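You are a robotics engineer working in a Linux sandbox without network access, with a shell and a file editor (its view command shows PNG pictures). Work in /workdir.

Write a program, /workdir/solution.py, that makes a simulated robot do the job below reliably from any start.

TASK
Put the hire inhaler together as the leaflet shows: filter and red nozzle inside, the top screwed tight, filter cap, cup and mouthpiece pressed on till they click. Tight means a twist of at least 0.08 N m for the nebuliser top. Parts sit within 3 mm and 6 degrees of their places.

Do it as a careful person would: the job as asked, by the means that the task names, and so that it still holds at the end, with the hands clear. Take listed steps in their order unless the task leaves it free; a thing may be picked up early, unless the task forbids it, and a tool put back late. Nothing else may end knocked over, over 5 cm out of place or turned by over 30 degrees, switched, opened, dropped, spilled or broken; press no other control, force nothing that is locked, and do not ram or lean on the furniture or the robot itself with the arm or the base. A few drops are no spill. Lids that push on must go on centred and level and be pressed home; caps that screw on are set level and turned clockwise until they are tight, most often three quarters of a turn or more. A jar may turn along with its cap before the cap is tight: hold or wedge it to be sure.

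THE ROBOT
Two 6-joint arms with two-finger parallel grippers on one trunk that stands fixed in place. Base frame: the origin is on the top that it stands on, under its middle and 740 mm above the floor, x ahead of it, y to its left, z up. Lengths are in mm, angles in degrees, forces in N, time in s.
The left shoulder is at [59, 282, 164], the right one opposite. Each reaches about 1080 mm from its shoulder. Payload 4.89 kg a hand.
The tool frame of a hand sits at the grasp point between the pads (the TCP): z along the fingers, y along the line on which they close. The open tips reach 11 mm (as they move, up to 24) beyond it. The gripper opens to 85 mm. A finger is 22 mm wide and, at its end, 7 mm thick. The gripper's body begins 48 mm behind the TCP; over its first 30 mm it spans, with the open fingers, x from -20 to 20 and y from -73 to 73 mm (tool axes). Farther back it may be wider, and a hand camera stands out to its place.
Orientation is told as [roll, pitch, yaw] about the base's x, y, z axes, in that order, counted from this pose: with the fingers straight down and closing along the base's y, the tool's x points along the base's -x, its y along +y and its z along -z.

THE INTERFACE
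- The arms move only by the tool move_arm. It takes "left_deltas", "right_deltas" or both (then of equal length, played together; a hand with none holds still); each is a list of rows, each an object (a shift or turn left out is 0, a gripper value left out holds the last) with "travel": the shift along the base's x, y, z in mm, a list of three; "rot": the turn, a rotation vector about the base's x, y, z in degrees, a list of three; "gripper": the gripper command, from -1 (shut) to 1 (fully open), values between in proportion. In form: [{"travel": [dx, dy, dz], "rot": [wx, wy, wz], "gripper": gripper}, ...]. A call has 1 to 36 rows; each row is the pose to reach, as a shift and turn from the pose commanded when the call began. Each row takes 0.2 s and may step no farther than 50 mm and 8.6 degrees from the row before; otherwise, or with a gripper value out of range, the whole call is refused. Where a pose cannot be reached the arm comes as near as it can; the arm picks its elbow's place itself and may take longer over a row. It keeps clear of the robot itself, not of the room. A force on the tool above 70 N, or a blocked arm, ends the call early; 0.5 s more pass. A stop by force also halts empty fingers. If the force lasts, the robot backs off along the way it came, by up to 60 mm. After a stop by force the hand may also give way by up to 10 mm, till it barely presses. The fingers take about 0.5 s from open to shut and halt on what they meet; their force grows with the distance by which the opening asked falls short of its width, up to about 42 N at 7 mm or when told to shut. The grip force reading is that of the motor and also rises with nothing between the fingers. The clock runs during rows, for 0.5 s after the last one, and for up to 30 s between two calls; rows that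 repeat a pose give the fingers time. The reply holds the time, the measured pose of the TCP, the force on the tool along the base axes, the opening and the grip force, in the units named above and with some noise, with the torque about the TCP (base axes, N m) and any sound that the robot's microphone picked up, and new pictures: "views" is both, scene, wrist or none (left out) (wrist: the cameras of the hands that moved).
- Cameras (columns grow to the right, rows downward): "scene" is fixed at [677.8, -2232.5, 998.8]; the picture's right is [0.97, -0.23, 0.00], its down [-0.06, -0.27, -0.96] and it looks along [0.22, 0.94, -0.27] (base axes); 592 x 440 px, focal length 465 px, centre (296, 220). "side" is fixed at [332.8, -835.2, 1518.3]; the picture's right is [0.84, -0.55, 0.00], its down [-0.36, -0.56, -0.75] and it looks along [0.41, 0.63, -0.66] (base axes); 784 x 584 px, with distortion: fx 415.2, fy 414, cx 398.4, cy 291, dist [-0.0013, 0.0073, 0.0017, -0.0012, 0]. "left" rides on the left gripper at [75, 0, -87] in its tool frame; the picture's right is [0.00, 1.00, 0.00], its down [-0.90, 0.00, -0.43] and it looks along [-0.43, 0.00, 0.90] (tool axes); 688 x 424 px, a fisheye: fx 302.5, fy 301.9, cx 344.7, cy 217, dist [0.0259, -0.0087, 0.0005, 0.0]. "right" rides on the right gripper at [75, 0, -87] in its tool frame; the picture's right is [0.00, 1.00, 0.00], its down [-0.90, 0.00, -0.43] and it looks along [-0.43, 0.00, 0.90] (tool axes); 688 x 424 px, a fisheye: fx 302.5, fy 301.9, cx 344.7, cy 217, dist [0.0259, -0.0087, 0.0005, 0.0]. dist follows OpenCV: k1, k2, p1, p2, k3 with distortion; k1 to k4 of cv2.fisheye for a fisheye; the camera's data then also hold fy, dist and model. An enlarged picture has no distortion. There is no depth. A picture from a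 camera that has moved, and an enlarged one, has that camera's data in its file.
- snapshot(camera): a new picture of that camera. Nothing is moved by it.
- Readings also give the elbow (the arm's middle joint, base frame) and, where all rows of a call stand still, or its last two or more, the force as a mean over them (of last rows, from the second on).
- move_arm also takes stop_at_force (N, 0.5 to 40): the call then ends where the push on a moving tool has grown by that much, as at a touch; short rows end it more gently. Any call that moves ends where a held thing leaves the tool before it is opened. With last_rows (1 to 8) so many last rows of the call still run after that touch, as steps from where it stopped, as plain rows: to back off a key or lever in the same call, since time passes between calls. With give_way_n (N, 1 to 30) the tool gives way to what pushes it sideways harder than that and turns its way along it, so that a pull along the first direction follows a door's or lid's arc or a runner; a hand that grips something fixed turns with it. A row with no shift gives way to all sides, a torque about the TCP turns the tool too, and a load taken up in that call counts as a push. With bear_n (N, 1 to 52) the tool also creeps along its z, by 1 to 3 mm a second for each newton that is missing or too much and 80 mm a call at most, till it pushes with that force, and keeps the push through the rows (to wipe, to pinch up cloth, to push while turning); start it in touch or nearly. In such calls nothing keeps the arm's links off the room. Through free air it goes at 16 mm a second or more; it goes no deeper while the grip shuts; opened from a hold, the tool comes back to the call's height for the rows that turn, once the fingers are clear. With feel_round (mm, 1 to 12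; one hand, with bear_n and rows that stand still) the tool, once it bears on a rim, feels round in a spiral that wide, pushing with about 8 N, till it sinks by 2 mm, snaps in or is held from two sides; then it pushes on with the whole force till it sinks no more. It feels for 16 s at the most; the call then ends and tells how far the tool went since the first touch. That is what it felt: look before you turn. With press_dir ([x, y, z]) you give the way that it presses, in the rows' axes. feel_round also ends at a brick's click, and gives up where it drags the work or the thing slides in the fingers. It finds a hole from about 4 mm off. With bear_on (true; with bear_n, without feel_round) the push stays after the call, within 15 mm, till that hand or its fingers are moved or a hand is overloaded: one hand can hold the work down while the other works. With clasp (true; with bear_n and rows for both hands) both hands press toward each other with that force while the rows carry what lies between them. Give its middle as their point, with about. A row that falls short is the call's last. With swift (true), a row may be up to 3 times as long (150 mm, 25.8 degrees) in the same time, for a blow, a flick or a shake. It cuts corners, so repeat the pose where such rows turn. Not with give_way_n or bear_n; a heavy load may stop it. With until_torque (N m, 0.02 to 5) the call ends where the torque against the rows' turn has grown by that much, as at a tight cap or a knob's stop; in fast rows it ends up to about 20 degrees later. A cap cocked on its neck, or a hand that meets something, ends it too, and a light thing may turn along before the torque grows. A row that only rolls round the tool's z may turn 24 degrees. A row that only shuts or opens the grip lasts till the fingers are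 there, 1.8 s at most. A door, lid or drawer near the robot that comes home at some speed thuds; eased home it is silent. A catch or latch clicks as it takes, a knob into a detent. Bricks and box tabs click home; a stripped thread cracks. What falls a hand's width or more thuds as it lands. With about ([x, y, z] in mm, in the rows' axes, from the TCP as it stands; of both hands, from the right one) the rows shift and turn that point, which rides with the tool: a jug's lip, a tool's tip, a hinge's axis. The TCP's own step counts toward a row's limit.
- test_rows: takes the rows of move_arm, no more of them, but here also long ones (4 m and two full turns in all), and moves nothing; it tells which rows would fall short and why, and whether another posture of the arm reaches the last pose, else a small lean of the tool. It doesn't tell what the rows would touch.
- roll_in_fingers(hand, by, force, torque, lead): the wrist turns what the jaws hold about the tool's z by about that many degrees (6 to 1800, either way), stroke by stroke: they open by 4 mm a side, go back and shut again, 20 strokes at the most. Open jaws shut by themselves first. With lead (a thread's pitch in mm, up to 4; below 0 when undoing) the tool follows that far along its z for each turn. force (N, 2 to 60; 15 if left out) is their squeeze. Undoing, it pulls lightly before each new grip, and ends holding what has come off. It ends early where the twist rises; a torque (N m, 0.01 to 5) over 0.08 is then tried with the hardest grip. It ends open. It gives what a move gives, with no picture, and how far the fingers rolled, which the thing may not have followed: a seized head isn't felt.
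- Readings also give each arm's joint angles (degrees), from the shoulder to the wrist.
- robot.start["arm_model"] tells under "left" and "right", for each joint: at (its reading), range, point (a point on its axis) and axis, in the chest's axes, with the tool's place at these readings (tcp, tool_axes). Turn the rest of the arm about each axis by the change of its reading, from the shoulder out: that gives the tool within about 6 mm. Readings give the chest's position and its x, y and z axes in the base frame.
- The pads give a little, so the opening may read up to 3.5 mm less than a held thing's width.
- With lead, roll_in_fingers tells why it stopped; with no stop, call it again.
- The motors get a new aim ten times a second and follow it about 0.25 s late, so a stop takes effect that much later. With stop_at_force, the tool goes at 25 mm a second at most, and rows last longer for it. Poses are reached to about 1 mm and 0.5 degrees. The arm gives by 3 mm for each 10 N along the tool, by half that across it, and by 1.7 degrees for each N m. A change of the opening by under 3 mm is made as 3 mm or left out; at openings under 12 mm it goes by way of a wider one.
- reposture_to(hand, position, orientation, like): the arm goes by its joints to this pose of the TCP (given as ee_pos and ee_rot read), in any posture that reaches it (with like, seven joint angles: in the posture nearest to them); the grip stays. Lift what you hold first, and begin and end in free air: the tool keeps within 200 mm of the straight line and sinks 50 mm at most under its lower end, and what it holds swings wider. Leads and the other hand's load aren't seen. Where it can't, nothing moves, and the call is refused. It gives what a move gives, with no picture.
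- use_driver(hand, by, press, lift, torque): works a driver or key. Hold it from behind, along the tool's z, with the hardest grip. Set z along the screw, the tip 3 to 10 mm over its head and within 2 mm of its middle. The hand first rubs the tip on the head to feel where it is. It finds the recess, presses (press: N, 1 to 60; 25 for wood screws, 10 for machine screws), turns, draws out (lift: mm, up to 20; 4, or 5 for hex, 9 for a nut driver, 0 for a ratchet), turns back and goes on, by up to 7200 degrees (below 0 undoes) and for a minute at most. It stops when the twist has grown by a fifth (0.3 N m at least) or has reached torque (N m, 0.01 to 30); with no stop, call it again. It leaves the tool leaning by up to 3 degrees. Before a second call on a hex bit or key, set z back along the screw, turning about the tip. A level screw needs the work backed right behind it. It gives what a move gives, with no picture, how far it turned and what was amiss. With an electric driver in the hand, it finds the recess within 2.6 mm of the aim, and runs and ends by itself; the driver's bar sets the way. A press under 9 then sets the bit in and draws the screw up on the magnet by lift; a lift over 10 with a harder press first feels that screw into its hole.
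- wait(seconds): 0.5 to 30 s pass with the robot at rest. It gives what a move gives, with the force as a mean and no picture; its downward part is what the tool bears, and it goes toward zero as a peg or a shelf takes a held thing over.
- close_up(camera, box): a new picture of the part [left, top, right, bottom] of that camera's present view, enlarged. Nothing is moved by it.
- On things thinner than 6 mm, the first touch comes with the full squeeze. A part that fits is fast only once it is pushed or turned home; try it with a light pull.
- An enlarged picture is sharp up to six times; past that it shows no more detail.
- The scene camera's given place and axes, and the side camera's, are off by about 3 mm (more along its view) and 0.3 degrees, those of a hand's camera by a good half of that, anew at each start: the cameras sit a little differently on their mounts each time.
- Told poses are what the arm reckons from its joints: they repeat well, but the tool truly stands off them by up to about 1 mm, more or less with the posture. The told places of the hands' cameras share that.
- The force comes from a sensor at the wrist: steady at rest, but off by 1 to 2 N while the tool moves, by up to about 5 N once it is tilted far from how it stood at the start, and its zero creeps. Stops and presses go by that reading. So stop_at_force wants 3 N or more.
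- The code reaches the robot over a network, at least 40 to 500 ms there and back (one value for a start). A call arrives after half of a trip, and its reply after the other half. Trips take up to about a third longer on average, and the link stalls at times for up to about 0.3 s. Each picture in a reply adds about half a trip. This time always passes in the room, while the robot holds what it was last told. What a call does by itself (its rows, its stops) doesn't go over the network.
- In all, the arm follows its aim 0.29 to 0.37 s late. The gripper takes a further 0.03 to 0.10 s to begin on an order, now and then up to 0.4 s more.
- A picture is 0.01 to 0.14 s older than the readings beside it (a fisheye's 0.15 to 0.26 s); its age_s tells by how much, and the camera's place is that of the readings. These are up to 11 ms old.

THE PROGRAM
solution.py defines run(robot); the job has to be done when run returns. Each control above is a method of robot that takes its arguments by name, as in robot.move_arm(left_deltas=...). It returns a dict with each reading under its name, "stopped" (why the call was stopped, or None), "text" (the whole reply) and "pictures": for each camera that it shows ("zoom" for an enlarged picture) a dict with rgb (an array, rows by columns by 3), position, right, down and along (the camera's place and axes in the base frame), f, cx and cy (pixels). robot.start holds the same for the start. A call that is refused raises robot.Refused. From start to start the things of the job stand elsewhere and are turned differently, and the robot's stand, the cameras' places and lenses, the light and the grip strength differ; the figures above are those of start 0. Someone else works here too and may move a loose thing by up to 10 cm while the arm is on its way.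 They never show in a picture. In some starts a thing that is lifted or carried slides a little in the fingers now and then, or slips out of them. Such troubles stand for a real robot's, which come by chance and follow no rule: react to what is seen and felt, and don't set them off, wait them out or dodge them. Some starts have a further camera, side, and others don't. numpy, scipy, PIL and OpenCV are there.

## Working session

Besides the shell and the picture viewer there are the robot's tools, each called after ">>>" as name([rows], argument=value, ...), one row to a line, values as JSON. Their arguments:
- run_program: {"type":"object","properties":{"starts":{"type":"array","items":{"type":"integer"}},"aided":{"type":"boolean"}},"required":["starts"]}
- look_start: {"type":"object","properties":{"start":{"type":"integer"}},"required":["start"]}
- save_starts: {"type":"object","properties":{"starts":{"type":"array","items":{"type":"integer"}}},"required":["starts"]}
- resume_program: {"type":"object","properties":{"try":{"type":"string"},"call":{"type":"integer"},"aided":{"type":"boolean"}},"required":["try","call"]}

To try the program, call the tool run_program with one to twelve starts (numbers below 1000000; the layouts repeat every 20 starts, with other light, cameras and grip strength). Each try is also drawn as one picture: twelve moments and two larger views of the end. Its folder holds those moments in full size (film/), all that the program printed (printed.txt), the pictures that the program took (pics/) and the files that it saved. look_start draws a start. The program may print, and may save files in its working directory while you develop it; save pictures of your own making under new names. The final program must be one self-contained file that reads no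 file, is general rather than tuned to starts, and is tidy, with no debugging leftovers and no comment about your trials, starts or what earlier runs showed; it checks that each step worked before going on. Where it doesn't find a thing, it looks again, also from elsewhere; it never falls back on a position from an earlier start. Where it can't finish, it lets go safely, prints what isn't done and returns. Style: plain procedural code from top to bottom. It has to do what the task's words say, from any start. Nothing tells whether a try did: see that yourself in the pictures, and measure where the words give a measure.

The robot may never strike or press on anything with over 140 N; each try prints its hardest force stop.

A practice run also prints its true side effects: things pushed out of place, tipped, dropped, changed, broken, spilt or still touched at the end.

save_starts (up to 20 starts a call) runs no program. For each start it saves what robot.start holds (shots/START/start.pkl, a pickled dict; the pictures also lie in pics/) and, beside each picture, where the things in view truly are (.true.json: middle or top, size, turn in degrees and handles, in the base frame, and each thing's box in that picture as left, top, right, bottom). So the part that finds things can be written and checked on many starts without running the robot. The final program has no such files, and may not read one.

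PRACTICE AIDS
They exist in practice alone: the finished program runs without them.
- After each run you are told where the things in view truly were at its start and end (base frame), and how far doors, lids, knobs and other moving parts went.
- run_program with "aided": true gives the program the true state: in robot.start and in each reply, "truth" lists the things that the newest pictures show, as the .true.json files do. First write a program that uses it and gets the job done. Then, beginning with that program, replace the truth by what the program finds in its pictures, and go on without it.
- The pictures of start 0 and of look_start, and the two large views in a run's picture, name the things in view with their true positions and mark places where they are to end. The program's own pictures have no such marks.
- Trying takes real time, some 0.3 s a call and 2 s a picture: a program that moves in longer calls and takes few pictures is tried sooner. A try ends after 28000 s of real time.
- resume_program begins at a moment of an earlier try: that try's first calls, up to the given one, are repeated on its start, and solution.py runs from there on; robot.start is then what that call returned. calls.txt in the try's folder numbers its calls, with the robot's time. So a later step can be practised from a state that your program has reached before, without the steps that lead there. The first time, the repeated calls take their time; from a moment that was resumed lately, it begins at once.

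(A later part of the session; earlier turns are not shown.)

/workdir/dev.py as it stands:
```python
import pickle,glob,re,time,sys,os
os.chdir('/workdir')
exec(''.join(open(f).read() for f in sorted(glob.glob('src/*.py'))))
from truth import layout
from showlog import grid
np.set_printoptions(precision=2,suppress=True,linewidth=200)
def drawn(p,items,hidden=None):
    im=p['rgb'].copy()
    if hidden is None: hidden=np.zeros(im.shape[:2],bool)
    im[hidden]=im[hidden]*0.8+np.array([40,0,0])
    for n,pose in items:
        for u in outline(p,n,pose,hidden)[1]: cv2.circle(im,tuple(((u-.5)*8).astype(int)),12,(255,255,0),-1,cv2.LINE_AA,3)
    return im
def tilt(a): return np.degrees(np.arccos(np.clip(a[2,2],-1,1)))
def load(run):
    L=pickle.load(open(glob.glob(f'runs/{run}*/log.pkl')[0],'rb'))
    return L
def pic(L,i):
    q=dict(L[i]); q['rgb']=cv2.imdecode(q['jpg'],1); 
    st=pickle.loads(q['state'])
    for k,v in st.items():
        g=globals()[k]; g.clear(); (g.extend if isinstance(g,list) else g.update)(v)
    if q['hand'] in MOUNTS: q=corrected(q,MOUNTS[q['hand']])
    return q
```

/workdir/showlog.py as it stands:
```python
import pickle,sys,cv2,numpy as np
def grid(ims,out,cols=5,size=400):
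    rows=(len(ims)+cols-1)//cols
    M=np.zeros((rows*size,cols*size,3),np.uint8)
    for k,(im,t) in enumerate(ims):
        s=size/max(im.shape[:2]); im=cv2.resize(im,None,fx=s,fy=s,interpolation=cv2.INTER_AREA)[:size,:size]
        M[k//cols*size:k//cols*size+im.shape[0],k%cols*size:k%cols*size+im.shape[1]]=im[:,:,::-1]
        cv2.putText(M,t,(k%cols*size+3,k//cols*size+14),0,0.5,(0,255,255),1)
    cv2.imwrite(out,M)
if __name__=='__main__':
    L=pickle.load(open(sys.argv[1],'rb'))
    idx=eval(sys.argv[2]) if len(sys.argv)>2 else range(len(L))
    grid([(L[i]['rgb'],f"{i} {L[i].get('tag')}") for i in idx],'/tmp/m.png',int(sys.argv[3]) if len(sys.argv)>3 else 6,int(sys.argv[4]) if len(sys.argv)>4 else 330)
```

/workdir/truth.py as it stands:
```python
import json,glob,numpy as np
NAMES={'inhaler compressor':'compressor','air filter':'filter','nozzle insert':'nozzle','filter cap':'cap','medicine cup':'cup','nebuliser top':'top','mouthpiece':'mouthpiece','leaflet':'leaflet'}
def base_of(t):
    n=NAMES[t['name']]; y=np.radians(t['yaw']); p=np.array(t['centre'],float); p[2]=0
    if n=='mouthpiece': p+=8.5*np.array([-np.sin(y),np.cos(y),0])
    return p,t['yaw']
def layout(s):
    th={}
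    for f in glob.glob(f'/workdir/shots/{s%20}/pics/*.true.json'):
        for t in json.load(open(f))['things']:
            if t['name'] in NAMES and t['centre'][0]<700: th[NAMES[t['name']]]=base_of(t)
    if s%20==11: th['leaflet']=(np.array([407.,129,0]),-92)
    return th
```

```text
[ 80   121s]    pic 19 cap [275.4  22.4  74.3] d [ 0.1 -0.2  0.3] yaw -149.9 tilt 0.0 sup 0.97
[ 88   134s]    pic 21 held cup  [ 0.1  0.1  0.3  0.1  0.  -0.4] at [487.9  40.3  -0.3] tilt 0.1 sup 0.98
[ 89   134s]       TRUE cup (487.0, 41.0, 50.0, 33.0, 0)
[ 89   136s] picked cup right yaw 150 w 36.7
[ 90   136s]       TRUE cup (322.0, 78.0, 121.0, 43.0, 0)
[ 92   140s]    pic 22 held cup  [ 0.1 -0.   0.1  0.   0.  -0.1] at [323.3  77.9  95.3] tilt 0.3 sup 0.93
[ 93   140s]       TRUE cup (350.0, 68.0, 119.0, 43.0, 0)
[ 94   141s]       TRUE cup (349.0, 68.0, 114.0, 43.0, 0)
[ 95   142s]       TRUE cup (350.0, 68.0, 108.0, 43.0, 0)
[ 96   144s]       TRUE cup (350.0, 68.0, 99.0, 43.0, 0)
[ 96   144s]    ** move_arm ['heard: snap'] None
[ 96   146s]    bear 18 {} grip 82.5:-1(1) 73.9:17(4) 
[102   157s]    bear 25 {} tips 74.1:0(1) 73.9:26(6) 
[103   157s]    ** move_arm [] stopped in row 2 (right hand): the held thing left the tool; the commanded pose is now the measured one
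Trying again: a part has slipped out of the fingers.
[109   169s]    bear 25 {} tips 74.0:0(1) 74.2:24(4) 
[110   169s]    ** move_arm [] stopped in row 2 (right hand): the held thing left the tool; the commanded pose is now the measured one
Trying again: a part has slipped out of the fingers.
[116   180s]    bear 25 {} tips 74.1:1(0) 73.9:24(6) 
[117   180s]    ** move_arm [] stopped in row 2 (right hand): the held thing left the tool; the commanded pose is now the measured one
Trying again: a part has slipped out of the fingers.
[123   191s]    bear 25 {} tips 74.1:1(0) 73.9:24(6) 
[124   191s]    ** move_arm [] stopped in row 2 (right hand): the held thing left the tool; the commanded pose is now the measured one
Stopping: a part has slipped out of the fingers. Not done: cup, nozzle, top, mouthpiece.
[125   196s] END cpu 7 real 268

start 8: the program ran to its end; ended at 463 s after 234 calls; force stops 0; side effects: none; picture: runs/017_start8/film.png
truly, at the start (base frame, mm): inhaler compressor middle [328.0, 36.0, 43.0], turned 52.0 degrees; air filter middle [254.0, -99.0, 10.0], turned 42.0 degrees; nozzle insert middle [120.0, -89.0, 23.0], turned 45.0 degrees; filter cap middle [214.0, -53.0, 12.0], turned 32.0 degrees; medicine cup middle [507.0, 154.0, 25.0], turned 47.0 degrees; nebuliser top middle [390.0, 205.0, 21.0], turned 13.0 degrees; mouthpiece middle [466.0, 237.0, 19.0], turned 40.0 degrees; leaflet middle [206.0, 246.0, 133.0], turned 43.0 degrees
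truly, at the end (base frame, mm): inhaler compressor middle [328.0, 36.0, 43.0], turned 51.0 degrees; air filter middle [299.0, -2.0, 84.0], turned 53.0 degrees; nozzle insert middle [354.0, 67.0, 115.0], turned 36.0 degrees; filter cap middle [298.0, -1.0, 86.0], turned 51.0 degrees; medicine cup middle [354.0, 67.0, 99.0], turned 58.0 degrees; nebuliser top middle [354.0, 67.0, 137.0], turned -177.0 degrees; mouthpiece middle [360.0, 62.0, 161.0], turned 52.0 degrees
   302s]       TRUE top (353.0, 68.0, 140.0, -156.0, 0)
[174   320s]       TRUE top (353.0, 68.0, 139.0, 44.0, 0)
[178   336s]       TRUE compressor (328.0, 36.0, 43.0, 51.0, 0)
[178   336s]       TRUE filter (299.0, -2.0, 84.0, 53.0, 0)
[178   336s]       TRUE nozzle (354.0, 67.0, 115.0, 36.0, 0)
[178   336s]       TRUE cup (354.0, 67.0, 99.0, 58.0, 0)
[178   336s]       TRUE top (354.0, 67.0, 139.0, 43.0, 0)
[179   338s]       TRUE top (354.0, 67.0, 138.0, -118.0, 0)
[180   348s]    screw right (-192.0, 50, 160) 0.02 -0N/0.02 4N/0.02 -0N/0.01 0N/0.00 2N/0.03 0N/0.01 -0N/0.00 0N/0.02
[181   350s]    hold right 160 233
[195   384s]       TRUE top (353.0, 67.0, 137.0, -156.0, 0)
[196   388s]       TRUE top (354.0, 67.0, 137.0, -156.0, 0)
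[199   394s]       TRUE top (354.0, 67.0, 137.0, -176.0, 0)
[199   394s]    ** move_arm [] stopped in row 11 (left hand): the torque grew by the amount asked; the commanded pose is now the measured one
[200   399s]       TRUE top (354.0, 67.0, 137.0, -177.0, 0)
[201   402s]    screw left (np.float64(476.75386113782474), 350, 30) 0.37 0N/-0.01 5N/0.06 -0N/-0.02 1N/-0.04! 0N/0.35
[212   425s]       TRUE mouthpiece (467.0, 237.0, 19.0, 40.0, 0)
[214   428s]    pic 36 held mouthpiece  [ 0.6 -0.1 -0.3 -0.  -0.6  0.2] at [461.9 243.1   0.3] tilt 0.6 sup 0.77
[215   428s]       TRUE mouthpiece (467.0, 237.0, 43.0, 40.0, 0)
[215   430s] picked mouthpiece right yaw 130 w 27.9
[216   430s]       TRUE mouthpiece (335.0, 81.0, 187.0, 51.0, 0)
[217   433s]       TRUE mouthpiece (335.0, 81.0, 186.0, 51.0, 0)
[218   434s]    pic 37 held mouthpiece  [ 0.2  0.1 -0.1 -0.  -0.3  0.2] at [329.3  86.3 168.2] tilt 0.6 sup 0.84
[218   434s]    pic 37 top [353.7  67.4 116. ] d [ 0.9 -0.2  0. ] yaw -8.6 tilt 0.0 sup 0.95
[219   434s]       TRUE mouthpiece (360.0, 62.0, 183.0, 51.0, 0)
[220   436s]       TRUE mouthpiece (360.0, 63.0, 179.0, 51.0, 0)
[221   437s]       TRUE mouthpiece (360.0, 63.0, 175.0, 51.0, 0)
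[222   439s]       TRUE mouthpiece (360.0, 62.0, 167.0, 52.0, 1)
[222   441s]    bear 18 {} grip 156.7:1(1) 148.3:10(2) 
[228   450s]       TRUE mouthpiece (360.0, 63.0, 165.0, 52.0, 2)
[228   452s]    bear 25 {} tips 147.9:1(0) 145.5:24(2) 
[229   452s]       TRUE mouthpiece (360.0, 62.0, 161.0, 52.0, 1)
[229   452s]    ** move_arm ['heard: snap'] None
[229   454s]    bear 38 {} tips 145.5:24(2) 141.8:37(8) 
[233   458s]    pic 38 mouthpiece [353.8  67.8 141.9] d [ 0.1  0.3 -0.6] yaw 51.6 tilt 0.0 sup 0.85
[234   463s] END cpu 12 real 710

start 9: the program ran to its end; ended at 418 s after 224 calls; force stops 0; side effects: none; picture: runs/017_start9/film.png
truly, at the start (base frame, mm): inhaler compressor middle [337.0, 19.0, 43.0], turned 44.0 degrees; air filter middle [296.0, -145.0, 10.0], turned 33.0 degrees; nozzle insert middle [116.0, -46.0, 23.0], turned 21.0 degrees; filter cap middle [173.0, 22.0, 12.0], turned 59.0 degrees; medicine cup middle [503.0, 40.0, 25.0], turned 55.0 degrees; nebuliser top middle [444.0, 195.0, 21.0], turned 78.0 degrees; mouthpiece middle [504.0, 326.0, 19.0], turned 104.0 degrees; leaflet middle [194.0, 255.0, 133.0], turned 52.0 degrees
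truly, at the end (base frame, mm): inhaler compressor middle [338.0, 20.0, 43.0], turned 45.0 degrees; nozzle insert middle [367.0, 48.0, 115.0], turned 4.0 degrees; filter cap middle [304.0, -15.0, 86.0], turned 45.0 degrees; medicine cup middle [366.0, 48.0, 99.0], turned 67.0 degrees; nebuliser top middle [366.0, 48.0, 137.0], turned -107.0 degrees; mouthpiece middle [372.0, 42.0, 161.0], turned 45.0 degrees
s]       TRUE cup (366.0, 48.0, 99.0, 67.0, 0)
[169   297s]       TRUE top (366.0, 48.0, 138.0, -47.0, 0)
[170   307s]    screw right (-192.0, 50, 160) 0.02 1N/-0.01 6N/0.02 0N/-0.01 0N/-0.02 4N/0.01 0N/-0.02 0N/-0.02 4N/0.00
[171   309s]    hold right 160 233
[179   328s]       TRUE nozzle (367.0, 48.0, 115.0, 5.0, 0)
[184   340s]       TRUE compressor (338.0, 20.0, 43.0, 45.0, 0)
[185   342s]       TRUE top (366.0, 48.0, 137.0, -86.0, 0)
[189   351s]       TRUE nozzle (367.0, 48.0, 115.0, 4.0, 0)
[189   351s]       TRUE top (366.0, 48.0, 137.0, -106.0, 0)
[189   351s]    ** move_arm [] stopped in row 15 (left hand): the torque grew by the amount asked; the commanded pose is now the measured one
[190   356s]       TRUE cup (366.0, 48.0, 99.0, 66.0, 0)
[190   356s]       TRUE top (366.0, 48.0, 137.0, -107.0, 0)
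[191   358s]       TRUE cup (366.0, 48.0, 99.0, 67.0, 0)
[191   359s]    screw left (np.float64(591.1317439503352), 350, 30) 0.33 -0N/-0.02 5N/0.05 -0N/-0.01 1N/-0.07! 1N/0.32
[202   381s]       TRUE mouthpiece (504.0, 327.0, 19.0, 103.0, 0)
[204   384s]    pic 33 held mouthpiece  [ 0.7 -0.8 -0.3 -0.  -0.5  0.7] at [497.3 326.    0.3] tilt 0.5 sup 0.68
[205   384s]       TRUE mouthpiece (504.0, 327.0, 44.0, 103.0, 2)
[205   386s] picked mouthpiece right yaw 194 w 27.9
[206   386s]       TRUE mouthpiece (350.0, 63.0, 186.0, 44.0, 1)
[207   390s]       TRUE mouthpiece (350.0, 63.0, 186.0, 45.0, 1)
[208   391s]    pic 34 held mouthpiece  [ 0.1  0.  -0.5 -0.  -1.1  0.2] at [345.4  69.6 168. ] tilt 1.0 sup 0.85
[208   391s]    pic 34 top [367.1  48.8 116. ] d [0.7 0.7 0. ] yaw -5.7 tilt 0.0 sup 0.88
[209   391s]       TRUE mouthpiece (372.0, 42.0, 183.0, 45.0, 1)
[210   392s]       TRUE mouthpiece (372.0, 43.0, 179.0, 45.0, 1)
[211   393s]       TRUE mouthpiece (372.0, 43.0, 175.0, 45.0, 0)
[212   395s]       TRUE mouthpiece (372.0, 43.0, 167.0, 45.0, 4)
[212   397s]    bear 18 {} grip 157.5:2(1) 149.2:12(3) 
[213   397s]       TRUE mouthpiece (371.0, 43.0, 167.0, 45.0, 3)
[217   404s]       TRUE mouthpiece (372.0, 43.0, 167.0, 45.0, 3)
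[218   406s]       TRUE mouthpiece (373.0, 43.0, 165.0, 45.0, 2)
[218   408s]    bear 25 {} tips 148.1:1(1) 145.5:24(3) 
[219   408s]       TRUE mouthpiece (372.0, 42.0, 161.0, 45.0, 1)
[219   408s]    ** move_arm ['heard: snap'] None
[219   410s]    bear 38 {} tips 145.5:24(3) 141.3:38(7) 
[223   413s]    pic 35 mouthpiece [367.3  48.8 142.3] d [ 0.2  0.  -0.2] yaw 44.6 tilt 0.0 sup 0.86
[224   418s] END cpu 11 real 648

start 10: the program ran to its end; ended at 330 s after 278 calls; force stops 0; side effects: ih filter cap is still touched; picture: runs/017_start10/film.png
truly, at the start (base frame, mm): inhaler compressor middle [246.0, -15.0, 43.0], turned 128.0 degrees; air filter middle [442.0, -158.0, 10.0], turned 174.0 degrees; nozzle insert middle [505.0, -98.0, 23.0], turned 124.0 degrees; filter cap middle [373.0, -194.0, 12.0], turned 163.0 degrees; medicine cup middle [259.0, 135.0, 25.0], turned 146.0 degrees; nebuliser top middle [158.0, 103.0, 21.0], turned 108.0 degrees; mouthpiece middle [81.0, 194.0, 19.0], turned 138.0 degrees; leaflet middle [206.0, -226.0, 133.0], turned 129.0 degrees
truly, at the end (base frame, mm): inhaler compressor middle [246.0, -15.0, 43.0], turned 128.0 degrees; air filter middle [275.0, -53.0, 84.0], turned 164.0 degrees; nozzle insert middle [505.0, -98.0, 23.0], turned 124.0 degrees; filter cap middle [264.0, 310.0, 585.0], turned -167.0 degrees; medicine cup middle [259.0, 135.0, 25.0], turned 146.0 degrees; nebuliser top middle [158.0, 103.0, 21.0], turned 108.0 degrees; mouthpiece middle [81.0, 194.0, 19.0], turned 138.0 degrees; leaflet middle [206.0, -226.0, 133.0], turned 129.0 degrees
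 [0. 0. 0.] yaw 0.0 tilt 90.0 sup 0.00
[272   325s]    pic 109 air port [-40.1 223.5   0. ] d [0. 0. 0.] yaw 0.0 tilt 90.0 sup 0.00
[274   327s]    pic 110 filter port [-40.1 223.5   0. ] d [0. 0. 0.] yaw 0.0 tilt 90.0 sup 0.00
[274   327s]    pic 110 air port [-40.1 223.5   0. ] d [0. 0. 0.] yaw 0.0 tilt 90.0 sup 0.00
[274   327s]    pic 110 filter port [-40.1 223.5   0. ] d [0. 0. 0.] yaw 0.0 tilt 90.0 sup 0.00
[274   327s]    pic 110 air port [-40.1 223.5   0. ] d [0. 0. 0.] yaw 0.0 tilt 90.0 sup 0.00
[276   328s]    pic 111 filter port [227.3  48.    0. ] d [0. 0. 0.] yaw 0.0 tilt 90.0 sup 0.00
[276   328s]    pic 111 air port [227.3  48.    0. ] d [0. 0. 0.] yaw 0.0 tilt 90.0 sup 0.00
[276   328s]    pic 111 filter port [227.3  48.    0. ] d [0. 0. 0.] yaw 0.0 tilt 90.0 sup 0.00
[276   328s]    pic 111 air port [227.3  48.    0. ] d [0. 0. 0.] yaw 0.0 tilt 90.0 sup 0.00
[278   330s]    pic 112 filter port [227.3  48.    0. ] d [0. 0. 0.] yaw 0.0 tilt 90.0 sup 0.00
[278   330s]    pic 112 air port [227.3  48.    0. ] d [0. 0. 0.] yaw 0.0 tilt 90.0 sup 0.00
[278   330s]    pic 112 filter port [227.3  48.    0. ] d [0. 0. 0.] yaw 0.0 tilt 90.0 sup 0.00
[278   330s]    pic 112 air port [227.3  48.    0. ] d [0. 0. 0.] yaw 0.0 tilt 90.0 sup 0.00
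[278   330s] found  MISSING compressor
Trying again: could not find the compressor.
Traceback (most recent call last):
  File "solution.py", line 1244, in run
    try: _run(_R)
         ~~~~^^^^
  File "solution.py", line 1168, in run
    fit_part(robot, to_do[0])
    ~~~~~~~~^^^^^^^^^^^^^^^^^
  File "solution.py", line 1132, in fit_part
    set_in(robot, hand)
    ~~~~~~^^^^^^^^^^^^^
  File "solution.py", line 981, in set_in
    travel(robot, hand, plan_seat(hand, HELD[hand])[1])
    ~~~~~~^^^^^^^^^^^^^^^^^^^^^^^^^^^^^^^^^^^^^^^^^^^^^
  File "solution.py", line 644, in travel
    if follow(robot, hand, [arm_frames(hand, joints)[:2] for joints in best[1][:-1]] + [goal]):
       ~~~~~~^^^^^^^^^^^^^^^^^^^^^^^^^^^^^^^^^^^^^^^^^^^^^^^^^^^^^^^^^^^^^^^^^^^^^^^^^^^^^^^^^
  File "solution.py", line 588, in follow
    swing = Rotation.from_matrix(goal_axes @ axes.T).as_rotvec(degrees=True)
            ~~~~~~~~~~~~~~~~~~~~^^^^^^^^^^^^^^^^^^^^
  File "scipy/spatial/transform/_rotation.pyx", line 1143, in scipy.spatial.transform._rotation.Rotation.from_matrix
ValueError: Non-positive determinant (left-handed or null coordinate frame) in rotation matrix 0: [[0. 0. 0.]
 [0. 0. 0.]
 [0. 0. 0.]].

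[278   330s] END cpu 17 real 549

start 11: the program ran to its end; ended at 475 s after 251 calls; force stops 0; side effects: none; picture: runs/017_start11/film.png
truly, at the start (base frame, mm): inhaler compressor middle [138.0, 35.0, 43.0], turned -93.0 degrees; air filter middle [-8.0, 119.0, 10.0], turned -130.0 degrees; nozzle insert middle [110.0, 181.0, 23.0], turned -79.0 degrees; filter cap middle [253.0, 87.0, 12.0], turned -71.0 degrees; medicine cup middle [9.0, -109.0, 25.0], turned -80.0 degrees; nebuliser top middle [222.0, -123.0, 21.0], turned -81.0 degrees; mouthpiece middle [124.0, -151.0, 19.0], turned -63.0 degrees; leaflet middle [407.0, 129.0, 133.0], turned -92.0 degrees; leaflet middle [851.0, 20.0, 133.0], turned 90.0 degrees; new diaphragm middle [980.0, -280.0, 15.0], turned 90.0 degrees
truly, at the end (base frame, mm): inhaler compressor middle [139.0, 35.0, 43.0], turned -93.0 degrees; air filter middle [142.0, 82.0, 84.0], turned -102.0 degrees; nozzle insert middle [137.0, -6.0, 115.0], turned -102.0 degrees; filter cap middle [141.0, 83.0, 86.0], turned -93.0 degrees; medicine cup middle [136.0, -5.0, 99.0], turned -104.0 degrees; nebuliser top middle [136.0, -5.0, 137.0], turned 95.0 degrees; mouthpiece middle [128.0, -4.0, 161.0], turned -93.0 degrees
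0)
[188   331s]       TRUE top (136.0, -5.0, 139.0, -42.0, 0)
[192   348s]       TRUE top (137.0, -5.0, 139.0, -42.0, 0)
[193   349s]       TRUE top (136.0, -5.0, 138.0, 158.0, 0)
[194   359s]    screw left (np.float64(-186.50706425162304), 90, 160) 0.04 0N/0.01 0N/0.01 5N/0.03 0N/0.01 0N/0.00 2N/0.03 0N/0.01 0N/0.00 4N/0.04
[195   361s]    hold right 130 233
[207   389s]       TRUE cup (136.0, -5.0, 99.0, -104.0, 0)
[208   391s]       TRUE top (136.0, -5.0, 137.0, 129.0, 0)
[212   400s]       TRUE top (136.0, -5.0, 137.0, 101.0, 0)
[216   410s]       TRUE top (136.0, -5.0, 137.0, 95.0, 0)
[216   410s]    ** move_arm [] stopped in row 6 (left hand): the torque grew by the amount asked; the commanded pose is now the measured one
[217   413s]       TRUE nozzle (137.0, -6.0, 115.0, -103.0, 0)
[217   413s]       TRUE cup (136.0, -5.0, 99.0, -105.0, 0)
[218   414s]       TRUE nozzle (137.0, -6.0, 115.0, -102.0, 0)
[218   414s]       TRUE cup (136.0, -5.0, 99.0, -104.0, 0)
[218   415s]    screw left (np.float64(364.1337320135642), 330, 40) 0.33 1N/0.01 5N/0.03 0N/0.01 6N/0.15 -0N/0.01 1N/-0.06! 0N/0.34
[231   441s]    pic 41 held mouthpiece  [-0.1 -0.1  0.1 -0.1 -0.1  0.1] at [ 131.9 -146.3   -0.1] tilt 0.1 sup 0.98
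[232   441s]       TRUE mouthpiece (124.0, -151.0, 43.0, -63.0, 1)
[232   443s] picked mouthpiece right yaw 208 w 28.0
[233   443s]       TRUE mouthpiece (97.0, -2.0, 186.0, -93.0, 1)
[235   447s]    pic 42 held mouthpiece  [-0.4 -0.2 -0.1 -0.   0.7 -0. ] at [106.2  -2.1 167.7] tilt 0.6 sup 0.98
[235   447s]    pic 42 top [136.4  -4.3 116. ] d [-0.1  0.5  0. ] yaw -3.0 tilt 0.0 sup 0.90
[236   447s]       TRUE mouthpiece (128.0, -5.0, 184.0, -93.0, 1)
[237   449s]       TRUE mouthpiece (127.0, -5.0, 180.0, -93.0, 1)
[238   450s]       TRUE mouthpiece (127.0, -5.0, 175.0, -93.0, 1)
[239   452s]       TRUE mouthpiece (128.0, -4.0, 166.0, -93.0, 2)
[239   454s]    bear 18 {} grip 156.4:0(0) 147.5:17(3) 
[240   454s]       TRUE mouthpiece (128.0, -5.0, 166.0, -93.0, 2)
[244   460s]       TRUE mouthpiece (128.0, -4.0, 166.0, -93.0, 1)
[245   463s]       TRUE mouthpiece (128.0, -4.0, 165.0, -93.0, 2)
[245   465s]    bear 25 {} tips 146.9:1(0) 145.3:24(2) 
[246   465s]       TRUE mouthpiece (128.0, -4.0, 161.0, -93.0, 1)
[246   465s]    ** move_arm ['heard: snap'] None
[246   467s]    bear 38 {} tips 145.3:24(2) 140.9:39(5) 
[250   470s]    pic 43 mouthpiece [136.3  -4.1 142.1] d [-0.1  0.2 -0.4] yaw -93.3 tilt 0.0 sup 0.87
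[251   475s] END cpu 14 real 706

start 12: the program ran to its end; ended at 438 s after 230 calls; force stops 0; side effects: ih mouth is still touched; picture: runs/017_start12/film.png
truly, at the start (base frame, mm): inhaler compressor middle [281.0, 58.0, 43.0], turned 57.0 degrees; air filter middle [328.0, -107.0, 10.0], turned 79.0 degrees; nozzle insert middle [143.0, -9.0, 23.0], turned 10.0 degrees; filter cap middle [170.0, -72.0, 12.0], turned 25.0 degrees; medicine cup middle [397.0, 149.0, 25.0], turned 28.0 degrees; nebuliser top middle [475.0, 53.0, 21.0], turned 51.0 degrees; mouthpiece middle [545.0, 89.0, 19.0], turned 84.0 degrees; leaflet middle [305.0, 339.0, 133.0], turned 48.0 degrees
truly, at the end (base frame, mm): inhaler compressor middle [284.0, 58.0, 43.0], turned 60.0 degrees; nozzle insert middle [304.0, 93.0, 115.0], turned 11.0 degrees; filter cap middle [261.0, 16.0, 86.0], turned 59.0 degrees; medicine cup middle [304.0, 93.0, 99.0], turned 36.0 degrees; nebuliser top middle [304.0, 93.0, 137.0], turned -119.0 degrees; mouthpiece middle [230.0, -270.0, 590.0], turned -10.0 degrees
TRUE nozzle (304.0, 93.0, 115.0, 11.0, 0)
[197   373s]       TRUE cap (261.0, 16.0, 86.0, 59.0, 0)
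[197   373s]       TRUE cup (304.0, 93.0, 99.0, 37.0, 0)
[197   373s]       TRUE top (304.0, 93.0, 137.0, -91.0, 0)
[198   374s]       TRUE cup (304.0, 93.0, 99.0, 36.0, 0)
[198   374s]       TRUE top (304.0, 93.0, 137.0, -119.0, 0)
[198   374s]    ** move_arm [] stopped in row 18 (left hand): the torque grew by the amount asked; the commanded pose is now the measured one
[199   382s]       TRUE nozzle (304.0, 93.0, 115.0, 10.0, 0)
[200   383s]       TRUE nozzle (304.0, 93.0, 115.0, 11.0, 0)
[200   384s]    screw left (np.float64(451.87613299932445), 340, 30) 0.38 1N/-0.01 6N/0.01 0N/-0.02 0N/-0.03! 1N/0.36
[213   410s]    pic 38 held mouthpiece  [ 0.6 -0.2 -0.1  0.  -0.4 -0.1] at [538.4  90.3   0.1] tilt 0.4 sup 0.89
[214   410s]       TRUE mouthpiece (545.0, 89.0, 43.0, 84.0, 0)
[214   412s] picked mouthpiece right yaw 174 w 27.9
[215   412s]       TRUE mouthpiece (284.0, 103.0, 187.0, 49.0, 1)
[217   417s]    pic 39 held mouthpiece  None at [279.2 108.3 168.2] tilt 0.3 sup 0.19
[217   417s]    pic 39 held mouthpiece loose None at [279.2 108.3 168.2] tilt 0.3 sup 0.28
Trying again: the mouthpiece could not be made out in the fingers.
[218   417s]       TRUE mouthpiece (284.0, 103.0, 238.0, 49.0, 1)
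[219   419s]       TRUE mouthpiece (284.0, 102.0, 187.0, 49.0, 1)
[221   422s]    pic 40 held mouthpiece  None at [279.1 108.3 167.7] tilt 0.4 sup 0.21
[221   422s]    pic 40 held mouthpiece loose None at [279.1 108.3 167.7] tilt 0.4 sup 0.28
Trying again: the mouthpiece could not be made out in the fingers.
[222   422s]       TRUE mouthpiece (284.0, 102.0, 237.0, 49.0, 1)
[223   424s]       TRUE mouthpiece (284.0, 103.0, 187.0, 49.0, 1)
[225   428s]    pic 41 held mouthpiece  None at [279.1 109.  167.4] tilt 0.3 sup 0.17
[225   428s]    pic 41 held mouthpiece loose None at [279.1 109.  167.4] tilt 0.3 sup 0.26
Trying again: the mouthpiece could not be made out in the fingers.
[226   428s]       TRUE mouthpiece (284.0, 103.0, 237.0, 49.0, 1)
[227   430s]       TRUE mouthpiece (284.0, 103.0, 188.0, 49.0, 1)
[229   433s]    pic 42 held mouthpiece  None at [279.3 108.6 168.5] tilt 0.3 sup 0.20
[229   433s]    pic 42 held mouthpiece loose None at [279.3 108.6 168.5] tilt 0.3 sup 0.31
Stopping: the mouthpiece could not be made out in the fingers. Not done: mouthpiece.
[230   433s]       TRUE mouthpiece (230.0, -270.0, 590.0, -10.0, 6)
[230   438s] END cpu 14 real 667
```

```bash
cd /workdir; for s in 3 10 12; do echo "== $s"; grep -v -E 'pic [0-9]+ (filter port|air port) .* sup 0\.[0-4]' runs/017_start$s/printed.txt | cut -c1-170 | grep -n -E -B7 -A3 'None at|MISSING' | head -32; done; grep -h -c loose runs/017_*/printed.txt | tr '\n' ' '; grep loose runs/017_*/printed.txt | grep -v None | cut -c1-200
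```

```text
== 3
17-[ 63   100s]    pic 17 held cap  [ 0.4 -0.8 -0.   0.   0.2 -0.5] at [210.7   2.7   0. ] tilt 0.2 sup 0.96
18-[ 64   100s]       TRUE cap (210.0, 3.0, 37.0, 57.0, 0)
19-[ 64   102s] picked cap right yaw 76 w 27.2
20-[ 65   102s]       TRUE cap (338.0, 64.0, 117.0, 59.0, 0)
21-[ 67   105s]    pic 18 held cap  [ 0.1 -0.1  0.   0.   0.2 -0. ] at [338.5  63.9 104.9] tilt 0.2 sup 0.99
22-[ 71   108s]    pic 21 filter port [332.4  35.5  74. ] d [1.8 4.4 0. ] yaw 58.4 tilt 0.0 sup 0.54
23-[ 73   109s]    pic 22 air port [332.2  21.9  74. ] d [ -2.6 -15.9   0. ] yaw -121.6 tilt 0.0 sup 0.57
24:[ 81   114s] found  MISSING compressor
25-[ 82   114s]       TRUE cap (197.0, -233.0, 586.0, 60.0, 5)
26-[ 86   122s] found compressor [359.0, 77.0] 59/0 
27-[ 87   122s]       TRUE cap (339.0, 65.0, 117.0, 61.0, 0)
28-[ 89   128s]    pic 30 held cap  [-0.1 -0.1 -0.1  0.1  0.  -1.7] at [339.5  64.8 104.7] tilt 0.2 sup 1.00
29-[ 89   128s]    pic 30 filter port [333.1  37.4  74. ] d [-0.5  1.7  0. ] yaw 58.8 tilt 0.0 sup 0.52
30-[ 93   130s]    pic 33 filter port [332.3  35.6  74. ] d [2.  3.1 0. ] yaw 58.3 tilt 0.0 sup 0.63
31-[ 95   131s]    pic 34 air port [331.3  51.   74. ] d [-3.2 11.7  0. ] yaw -121.7 tilt 0.0 sup 0.59
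32:[103   137s] found  MISSING compressor
33-[104   137s]       TRUE cap (197.0, -234.0, 592.0, 64.0, 5)
34-[108   143s] found compressor [359.0, 77.0] 59/6 
35-[109   143s]       TRUE cap (341.0, 65.0, 123.0, 62.0, 0)
36:[111   149s]    pic 42 held cap  None at [341.6  65.1 104.6] tilt 0.2 sup 0.35
37:[111   149s]    pic 42 held cap loose None at [341.6  65.1 104.6] tilt 0.2 sup 0.53
38-Trying again: the cap could not be made out in the fingers.
39-[112   149s]       TRUE cap (341.0, 65.0, 173.0, 62.0, 0)
40-[113   152s]       TRUE cap (340.0, 65.0, 124.0, 61.0, 1)
41:[115   154s]    pic 43 held cap  None at [340.7  64.9 105.5] tilt 0.2 sup 0.37
42:[115   154s]    pic 43 held cap loose None at [340.7  64.9 105.5] tilt 0.2 sup 0.53
43-Trying again: the cap could not be made out in the fingers.
44-[116   154s]       TRUE cap (340.0, 65.0, 173.0, 61.0, 1)
45-[117   157s]       TRUE cap (341.0, 65.0, 123.0, 61.0, 1)
46:[119   160s]    pic 44 held cap  None at [341.1  65.3 104.4] tilt 0.3 sup 0.34
47:[119   160s]    pic 44 held cap loose None at [341.1  65.3 104.4] tilt 0.3 sup 0.55
48-Trying again: the cap could not be made out in the fingers.
== 10
77-[172   216s]       TRUE cap (271.0, -50.0, 96.0, 124.0, 6)
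78-[172   216s]    ** move_arm [] stopped in row 6 (left hand): it sank and bears again, or is held from two sides; the commanded pose is now the measured one
79-[172   223s]    bear 12 {'feel_round': 4} grip 93.2:16(4) 84.0:1(1) stopped in row 6 (left hand): it sank and bears again, or is held from two sides; the commanded pose i
80-[173   223s]       TRUE cap (271.0, -50.0, 117.0, 124.0, 6)
81-[174   225s]       TRUE cap (248.0, -61.0, 118.0, 124.0, 6)
82-[176   228s]    pic 61 held cap  [ 0.1 -0.5  0.  -0.1  0.9  0.7] at [248.1 -61.1 105.7] tilt 1.1 sup 0.65
83-[176   228s]    pic 61 filter port [271.7 -54.1  74. ] d [ 2.5 -1.1  0. ] yaw 121.0 tilt 0.1 sup 0.51
84:[188   238s] found  MISSING compressor
85-[189   238s]       TRUE cap (264.0, 310.0, 585.0, -166.0, 3)
86:[203   253s] found  MISSING compressor
87-[204   253s]       TRUE cap (301.0, 1.0, 318.0, 137.0, 7)
88:[217   267s] found  MISSING compressor
89-[218   267s]       TRUE cap (264.0, 309.0, 586.0, -167.0, 3)
90:[233   284s] found  MISSING compressor
91-[235   287s]       TRUE cap (150.0, 152.0, 317.0, 137.0, 7)
92:[249   300s] found  MISSING compressor
93-[250   300s]       TRUE cap (452.0, 201.0, 318.0, 167.0, 7)
94-[252   304s]       TRUE cap (451.0, 201.0, 318.0, 167.0, 7)
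95-[253   304s]       TRUE cap (451.0, 201.0, 318.0, 166.0, 7)
96:[262   313s] found  MISSING compressor
97-[263   313s]       TRUE cap (263.0, 310.0, 585.0, -167.0, 3)
98-[264   316s]       TRUE cap (264.0, 310.0, 585.0, -167.0, 3)
99:[278   330s] found  MISSING compressor
100-Trying again: could not find the compressor.
101-Traceback (most recent call last):
102-  File "solution.py", line 1244, in run
== 12
120-[199   382s]       TRUE nozzle (304.0, 93.0, 115.0, 10.0, 0)
121-[200   383s]       TRUE nozzle (304.0, 93.0, 115.0, 11.0, 0)
122-[200   384s]    screw left (np.float64(451.87613299932445), 340, 30) 0.38 1N/-0.01 6N/0.01 0N/-0.02 0N/-0.03! 1N/0.36
123-[213   410s]    pic 38 held mouthpiece  [ 0.6 -0.2 -0.1  0.  -0.4 -0.1] at [538.4  90.3   0.1] tilt 0.4 sup 0.89
124-[214   410s]       TRUE mouthpiece (545.0, 89.0, 43.0, 84.0, 0)
125-[214   412s] picked mouthpiece right yaw 174 w 27.9
126-[215   412s]       TRUE mouthpiece (284.0, 103.0, 187.0, 49.0, 1)
127:[217   417s]    pic 39 held mouthpiece  None at [279.2 108.3 168.2] tilt 0.3 sup 0.19
128:[217   417s]    pic 39 held mouthpiece loose None at [279.2 108.3 168.2] tilt 0.3 sup 0.28
129-Trying again: the mouthpiece could not be made out in the fingers.
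130-[218   417s]       TRUE mouthpiece (284.0, 103.0, 238.0, 49.0, 1)
131-[219   419s]       TRUE mouthpiece (284.0, 102.0, 187.0, 49.0, 1)
132:[221   422s]    pic 40 held mouthpiece  None at [279.1 108.3 167.7] tilt 0.4 sup 0.21
133:[221   422s]    pic 40 held mouthpiece loose None at [279.1 108.3 167.7] tilt 0.4 sup 0.28
134-Trying again: the mouthpiece could not be made out in the fingers.
135-[222   422s]       TRUE mouthpiece (284.0, 102.0, 237.0, 49.0, 1)
136-[223   424s]       TRUE mouthpiece (284.0, 103.0, 187.0, 49.0, 1)
137:[225   428s]    pic 41 held mouthpiece  None at [279.1 109.  167.4] tilt 0.3 sup 0.17
138:[225   428s]    pic 41 held mouthpiece loose None at [279.1 109.  167.4] tilt 0.3 sup 0.26
139-Trying again: the mouthpiece could not be made out in the fingers.
140-[226   428s]       TRUE mouthpiece (284.0, 103.0, 237.0, 49.0, 1)
141-[227   430s]       TRUE mouthpiece (284.0, 103.0, 188.0, 49.0, 1)
142:[229   433s]    pic 42 held mouthpiece  None at [279.3 108.6 168.5] tilt 0.3 sup 0.20
143:[229   433s]    pic 42 held mouthpiece loose None at [279.3 108.6 168.5] tilt 0.3 sup 0.31
144-Stopping: the mouthpiece could not be made out in the fingers. Not done: mouthpiece.
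145-[230   433s]       TRUE mouthpiece (230.0, -270.0, 590.0, -10.0, 6)
146-[230   438s] END cpu 14 real 667
1 0 0 4 0 4 0 0 0 0 0 0 runs/017_start1/printed.txt:[209   360s]    pic 34 held mouthpiece loose [-1.1 -0.   1.8  0.1 -0.1  0. ] at [336.2 118.9 166.2] tilt 0.1 sup 0.80
```

```bash
cd /workdir && for s in 6 12; do echo "== $s"; grep -E 'TRUE compressor|hold|screw' runs/017_start$s/printed.txt | cut -c1-130; done; sed -n 188,200p runs/017_start6/calls.txt | tr '\n' ';'; echo; echo == 10; grep -v -E 'pic [0-9]+ (filter port|air port) .* sup 0\.[0-4]' runs/017_start10/printed.txt | cut -c1-150 | sed -n 1,50p; grep -h -B1 -A1 "found" runs/017_start{1,2,4,5,6,7,8,9,11,12}/printed.txt | grep -E "found (compressor [^l]*$|[a-z]+ [^a-z]*$)"
```

```text
== 6
[166   265s]       TRUE compressor (328.0, 73.0, 43.0, 61.0, 0)
[175   292s]       TRUE compressor (329.0, 73.0, 43.0, 61.0, 0)
[181   311s]       TRUE compressor (334.0, 74.0, 43.0, 65.0, 0)
[182   320s]    screw right (-192.0, 50, 160) 0.03 1N/-0.01 4N/0.01 0N/-0.02 0N/-0.01 4N/0.00 -0N/-0.02 -0N/-0.02 3N/0.01
[183   322s]    hold right 150 233
[191   341s]       TRUE compressor (332.0, 73.0, 43.0, 65.0, 0)
[200   362s]       TRUE compressor (332.0, 72.0, 43.0, 65.0, 0)
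[206   374s]    screw left (np.float64(525.8813313280709), 340, 30) 0.3 1N/0.01 5N/0.04 0N/0.00 0N/-0.14! 0N/0.23 0N/0.23 0N/0.19 
== 12
[173   302s]       TRUE compressor (282.0, 58.0, 43.0, 57.0, 0)
[178   319s]       TRUE compressor (286.0, 59.0, 43.0, 60.0, 0)
[179   329s]    screw right (-192.0, 50, 160) 0.02 0N/0.01 6N/0.04 -1N/0.01 -1N/0.00 4N/0.03 0N/0.00 -1N/0.00 3N/0.02
[180   331s]    hold right 150 233
[188   351s]       TRUE compressor (285.0, 59.0, 43.0, 60.0, 0)
[193   363s]       TRUE compressor (285.0, 58.0, 43.0, 60.0, 0)
[197   373s]       TRUE compressor (284.0, 58.0, 43.0, 60.0, 0)
[200   384s]    screw left (np.float64(451.87613299932445), 340, 30) 0.38 1N/-0.01 6N/0.01 0N/-0.02 0N/-0.03! 1N/0.36
188 336.9 s wait;189 337.0 s close_up;190 341.0 s move_arm;191 342.6 s move_arm;192 344.1 s move_arm;193 348.1 s move_arm;194 351.6 s move_arm;195 352.8 s move_arm;196 354.1 s move_arm;197 358.4 s move_arm;198 360.2 s move_arm;199 361.9 s move_arm;200 363.2 s move_arm;
== 10
[ 15    21s]    pic 6 mouthpiece [109.2 197.5   0. ] d [21.9 -3.6  0. ] yaw -47.7 tilt 0.0 sup 0.39
[ 21    27s] found compressor [246.0, -17.0] 128/0 leaflet [201.0, -237.0] 130/0 top [161.0, 104.0] 0/0 cup [262.0, 136.0] 0/0 nozzle [504.0, -101.0] 
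[ 30    46s] calibrated left [-0.59, 0.59, 3.68, 0.09, -0.13, -0.05] [246.1 -16.4   0. ] 128.1
[ 37    61s]       TRUE filter (442.0, -159.0, 10.0, 174.0, 0)
[ 39    64s]    pic 14 held filter  [-0.1  1.7 -0.  -0.   0.1 -0. ] at [ 442.5 -160.4    0. ] tilt 0.1 sup 1.00
[ 40    64s]       TRUE filter (442.0, -159.0, 35.0, 174.0, 0)
[ 40    66s] picked filter left yaw 210 w 13.6
[ 41    66s]       TRUE filter (439.0, -155.0, 10.0, 175.0, 0)
[ 41    66s]    ** move_arm [] stopped in row 3 (left hand): the held thing left the tool; the commanded pose is now the measured one
Trying again: a part has slipped out of the fingers.
[ 47    73s] found filter [440.0, -156.0] 0/0 
[ 53    84s]       TRUE filter (440.0, -155.0, 10.0, 175.0, 0)
[ 55    86s]    pic 19 held filter  [-0.2  0.6 -0.  -0.   0.1  0. ] at [ 439.5 -156.5    0. ] tilt 0.1 sup 1.00
[ 56    86s]       TRUE filter (439.0, -155.0, 35.0, 175.0, 0)
[ 56    88s] picked filter left yaw 210 w 13.6
[ 57    88s]       TRUE filter (248.0, -62.0, 104.0, 163.0, 0)
[ 59    92s]    pic 20 held filter  [ 0.1  0.1 -0.1 -0.   0.3  0. ] at [247.6 -63.4  94. ] tilt 0.0 sup 0.97
[ 60    92s]       TRUE filter (275.0, -53.0, 101.0, 163.0, 0)
[ 61    94s]       TRUE filter (275.0, -53.0, 97.0, 163.0, 0)
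[ 62    95s]       TRUE filter (275.0, -54.0, 90.0, 163.0, 0)
[ 63    98s]       TRUE filter (275.0, -54.0, 84.0, 163.0, 0)
[ 63   100s]    bear 18 {} grip 79.9:-0(1) 73.9:17(2) 
[ 69   110s]    bear 10 {} tips 74.7:0(1) 74.5:10(3) 
[ 73   114s]    pic 21 filter [275.9 -54.2  75. ] d [ 1.1  0.1 -0. ] yaw -11.8 tilt 0.0 sup 0.62
[ 79   126s]       TRUE cap (372.0, -194.0, 12.0, 163.0, 0)
[ 81   128s]    pic 23 held cap  [ 0.1 -0.1 -0.1 -0.   0.3  0.1] at [ 372.7 -195.2    0.1] tilt 0.3 sup 0.96
[ 82   128s]       TRUE cap (373.0, -194.0, 37.0, 163.0, 0)
[ 82   130s] picked cap left yaw 233 w 27.3
[ 83   130s]       TRUE cap (246.0, -63.0, 117.0, 128.0, 0)
[ 85   134s]    pic 24 held cap  [ 0.3  0.1 -0.   0.   0.3  0.1] at [246.2 -63.6 104.5] tilt 0.4 sup 0.97
[ 91   139s]    pic 27 filter port [275.4 -54.2  74. ] d [-3.2 -0.   0. ] yaw 129.6 tilt 0.0 sup 0.62
[ 91   139s] found compressor [246.0, -16.0] 128/0 
[ 92   139s]       TRUE cap (247.0, -62.0, 118.0, 128.0, 1)
[ 94   142s]    pic 28 held cap  [ 0.   0.3 -0.1 -0.  -0.1  0.1] at [247.6 -63.3 105.5] tilt 0.3 sup 0.97
[100   147s]    pic 31 filter port [275.5 -54.1  74. ] d [-3.3 -0.4  0. ] yaw 129.6 tilt 0.0 sup 0.62
[100   147s] found compressor [246.0, -16.0] 128/0 
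[101   147s]       TRUE cap (247.0, -63.0, 117.0, 128.0, 1)
[103   150s]    pic 32 held cap  [ 0.1 -0.1  0.1  0.   0.1  0.1] at [247.3 -64.1 104.5] tilt 0.3 sup 0.99
[109   155s]    pic 35 filter port [275.6 -54.4  74. ] d [-2.7  0.3  0. ] yaw 129.0 tilt 0.0 sup 0.67
[109   155s] found compressor [246.0, -17.0] 128/0 
[110   155s]       TRUE cap (246.0, -63.0, 118.0, 128.0, 1)
[112   158s]    pic 36 held cap  [-0.1  0.  -0.5 -0.  -0.1  0. ] at [246.1 -63.6 105.8] tilt 0.4 sup 0.98
[118   164s]    pic 39 filter port [275.5 -54.2  74. ] d [-3.2 -0.4  0. ] yaw 129.6 tilt 0.0 sup 0.58
[118   164s] found compressor [246.0, -16.0] 128/0 
[119   164s]       TRUE cap (247.0, -62.0, 116.0, 128.0, 0)
[121   167s]    pic 40 held cap  [-0.1 -0.1  0.1 -0.  -0.1  0. ] at [247.6 -63.1 104.7] tilt 0.2 sup 0.97
[127   172s]    pic 43 filter port [275.4 -54.4  74. ] d [-3.4 -0.2  0. ] yaw 129.6 tilt 0.0 sup 0.72
[127   172s] found compressor [246.0, -17.0] 128/0 
[128   172s]       TRUE cap (246.0, -63.0, 116.0, 128.0, 1)
[130   175s]    pic 44 held cap  [ 0.   0.2  0.2 -0.   0.   0.1] at [246.3 -64.  104.7] tilt 0.3 sup 0.98
[ 46    65s] found compressor [305.0, 122.0] 59/0 
[ 44    63s] found compressor [277.0, 15.0] 33/0 
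[ 46    70s] found filter [-49.0, 153.0] 0/0 
[148   246s] found top [436.0, 85.0] 0/0 
```

```bash
cd /workdir && cat > v2.py <<'EOF'
from dev import *
items=eval(sys.argv[1]); cols=int(sys.argv[2]); size=int(sys.argv[3]); ims=[]
for run,idx in items:
    L=load(run)
    for i in idx:
        p=pic(L,i)
        ims.append((drawn(p,[(f[0],f[1]) for f in p['fits'][-3:]]) if len(sys.argv)<5 else p['rgb'],f"{run[-2:]}:{i} c{p['call']} "+' '.join(f"{f[0][:8]} {f[2]:.2f}" for f in p['fits'][-3:])))
grid(ims,'/tmp/m.png',cols,size)
EOF
sed -i "s|glob.glob(f'runs/{run}\*/log.pkl')\[0\]|(glob.glob(f'runs/{run}/log.pkl')+glob.glob(f'runs/{run}*/log.pkl'))[0]|" dev.py
python3 v2.py "[('017_start3',[18,30,42]),('017_start12',[38,39]),('017_start10',[61])]" 3 520
```

```text
(no output)
```

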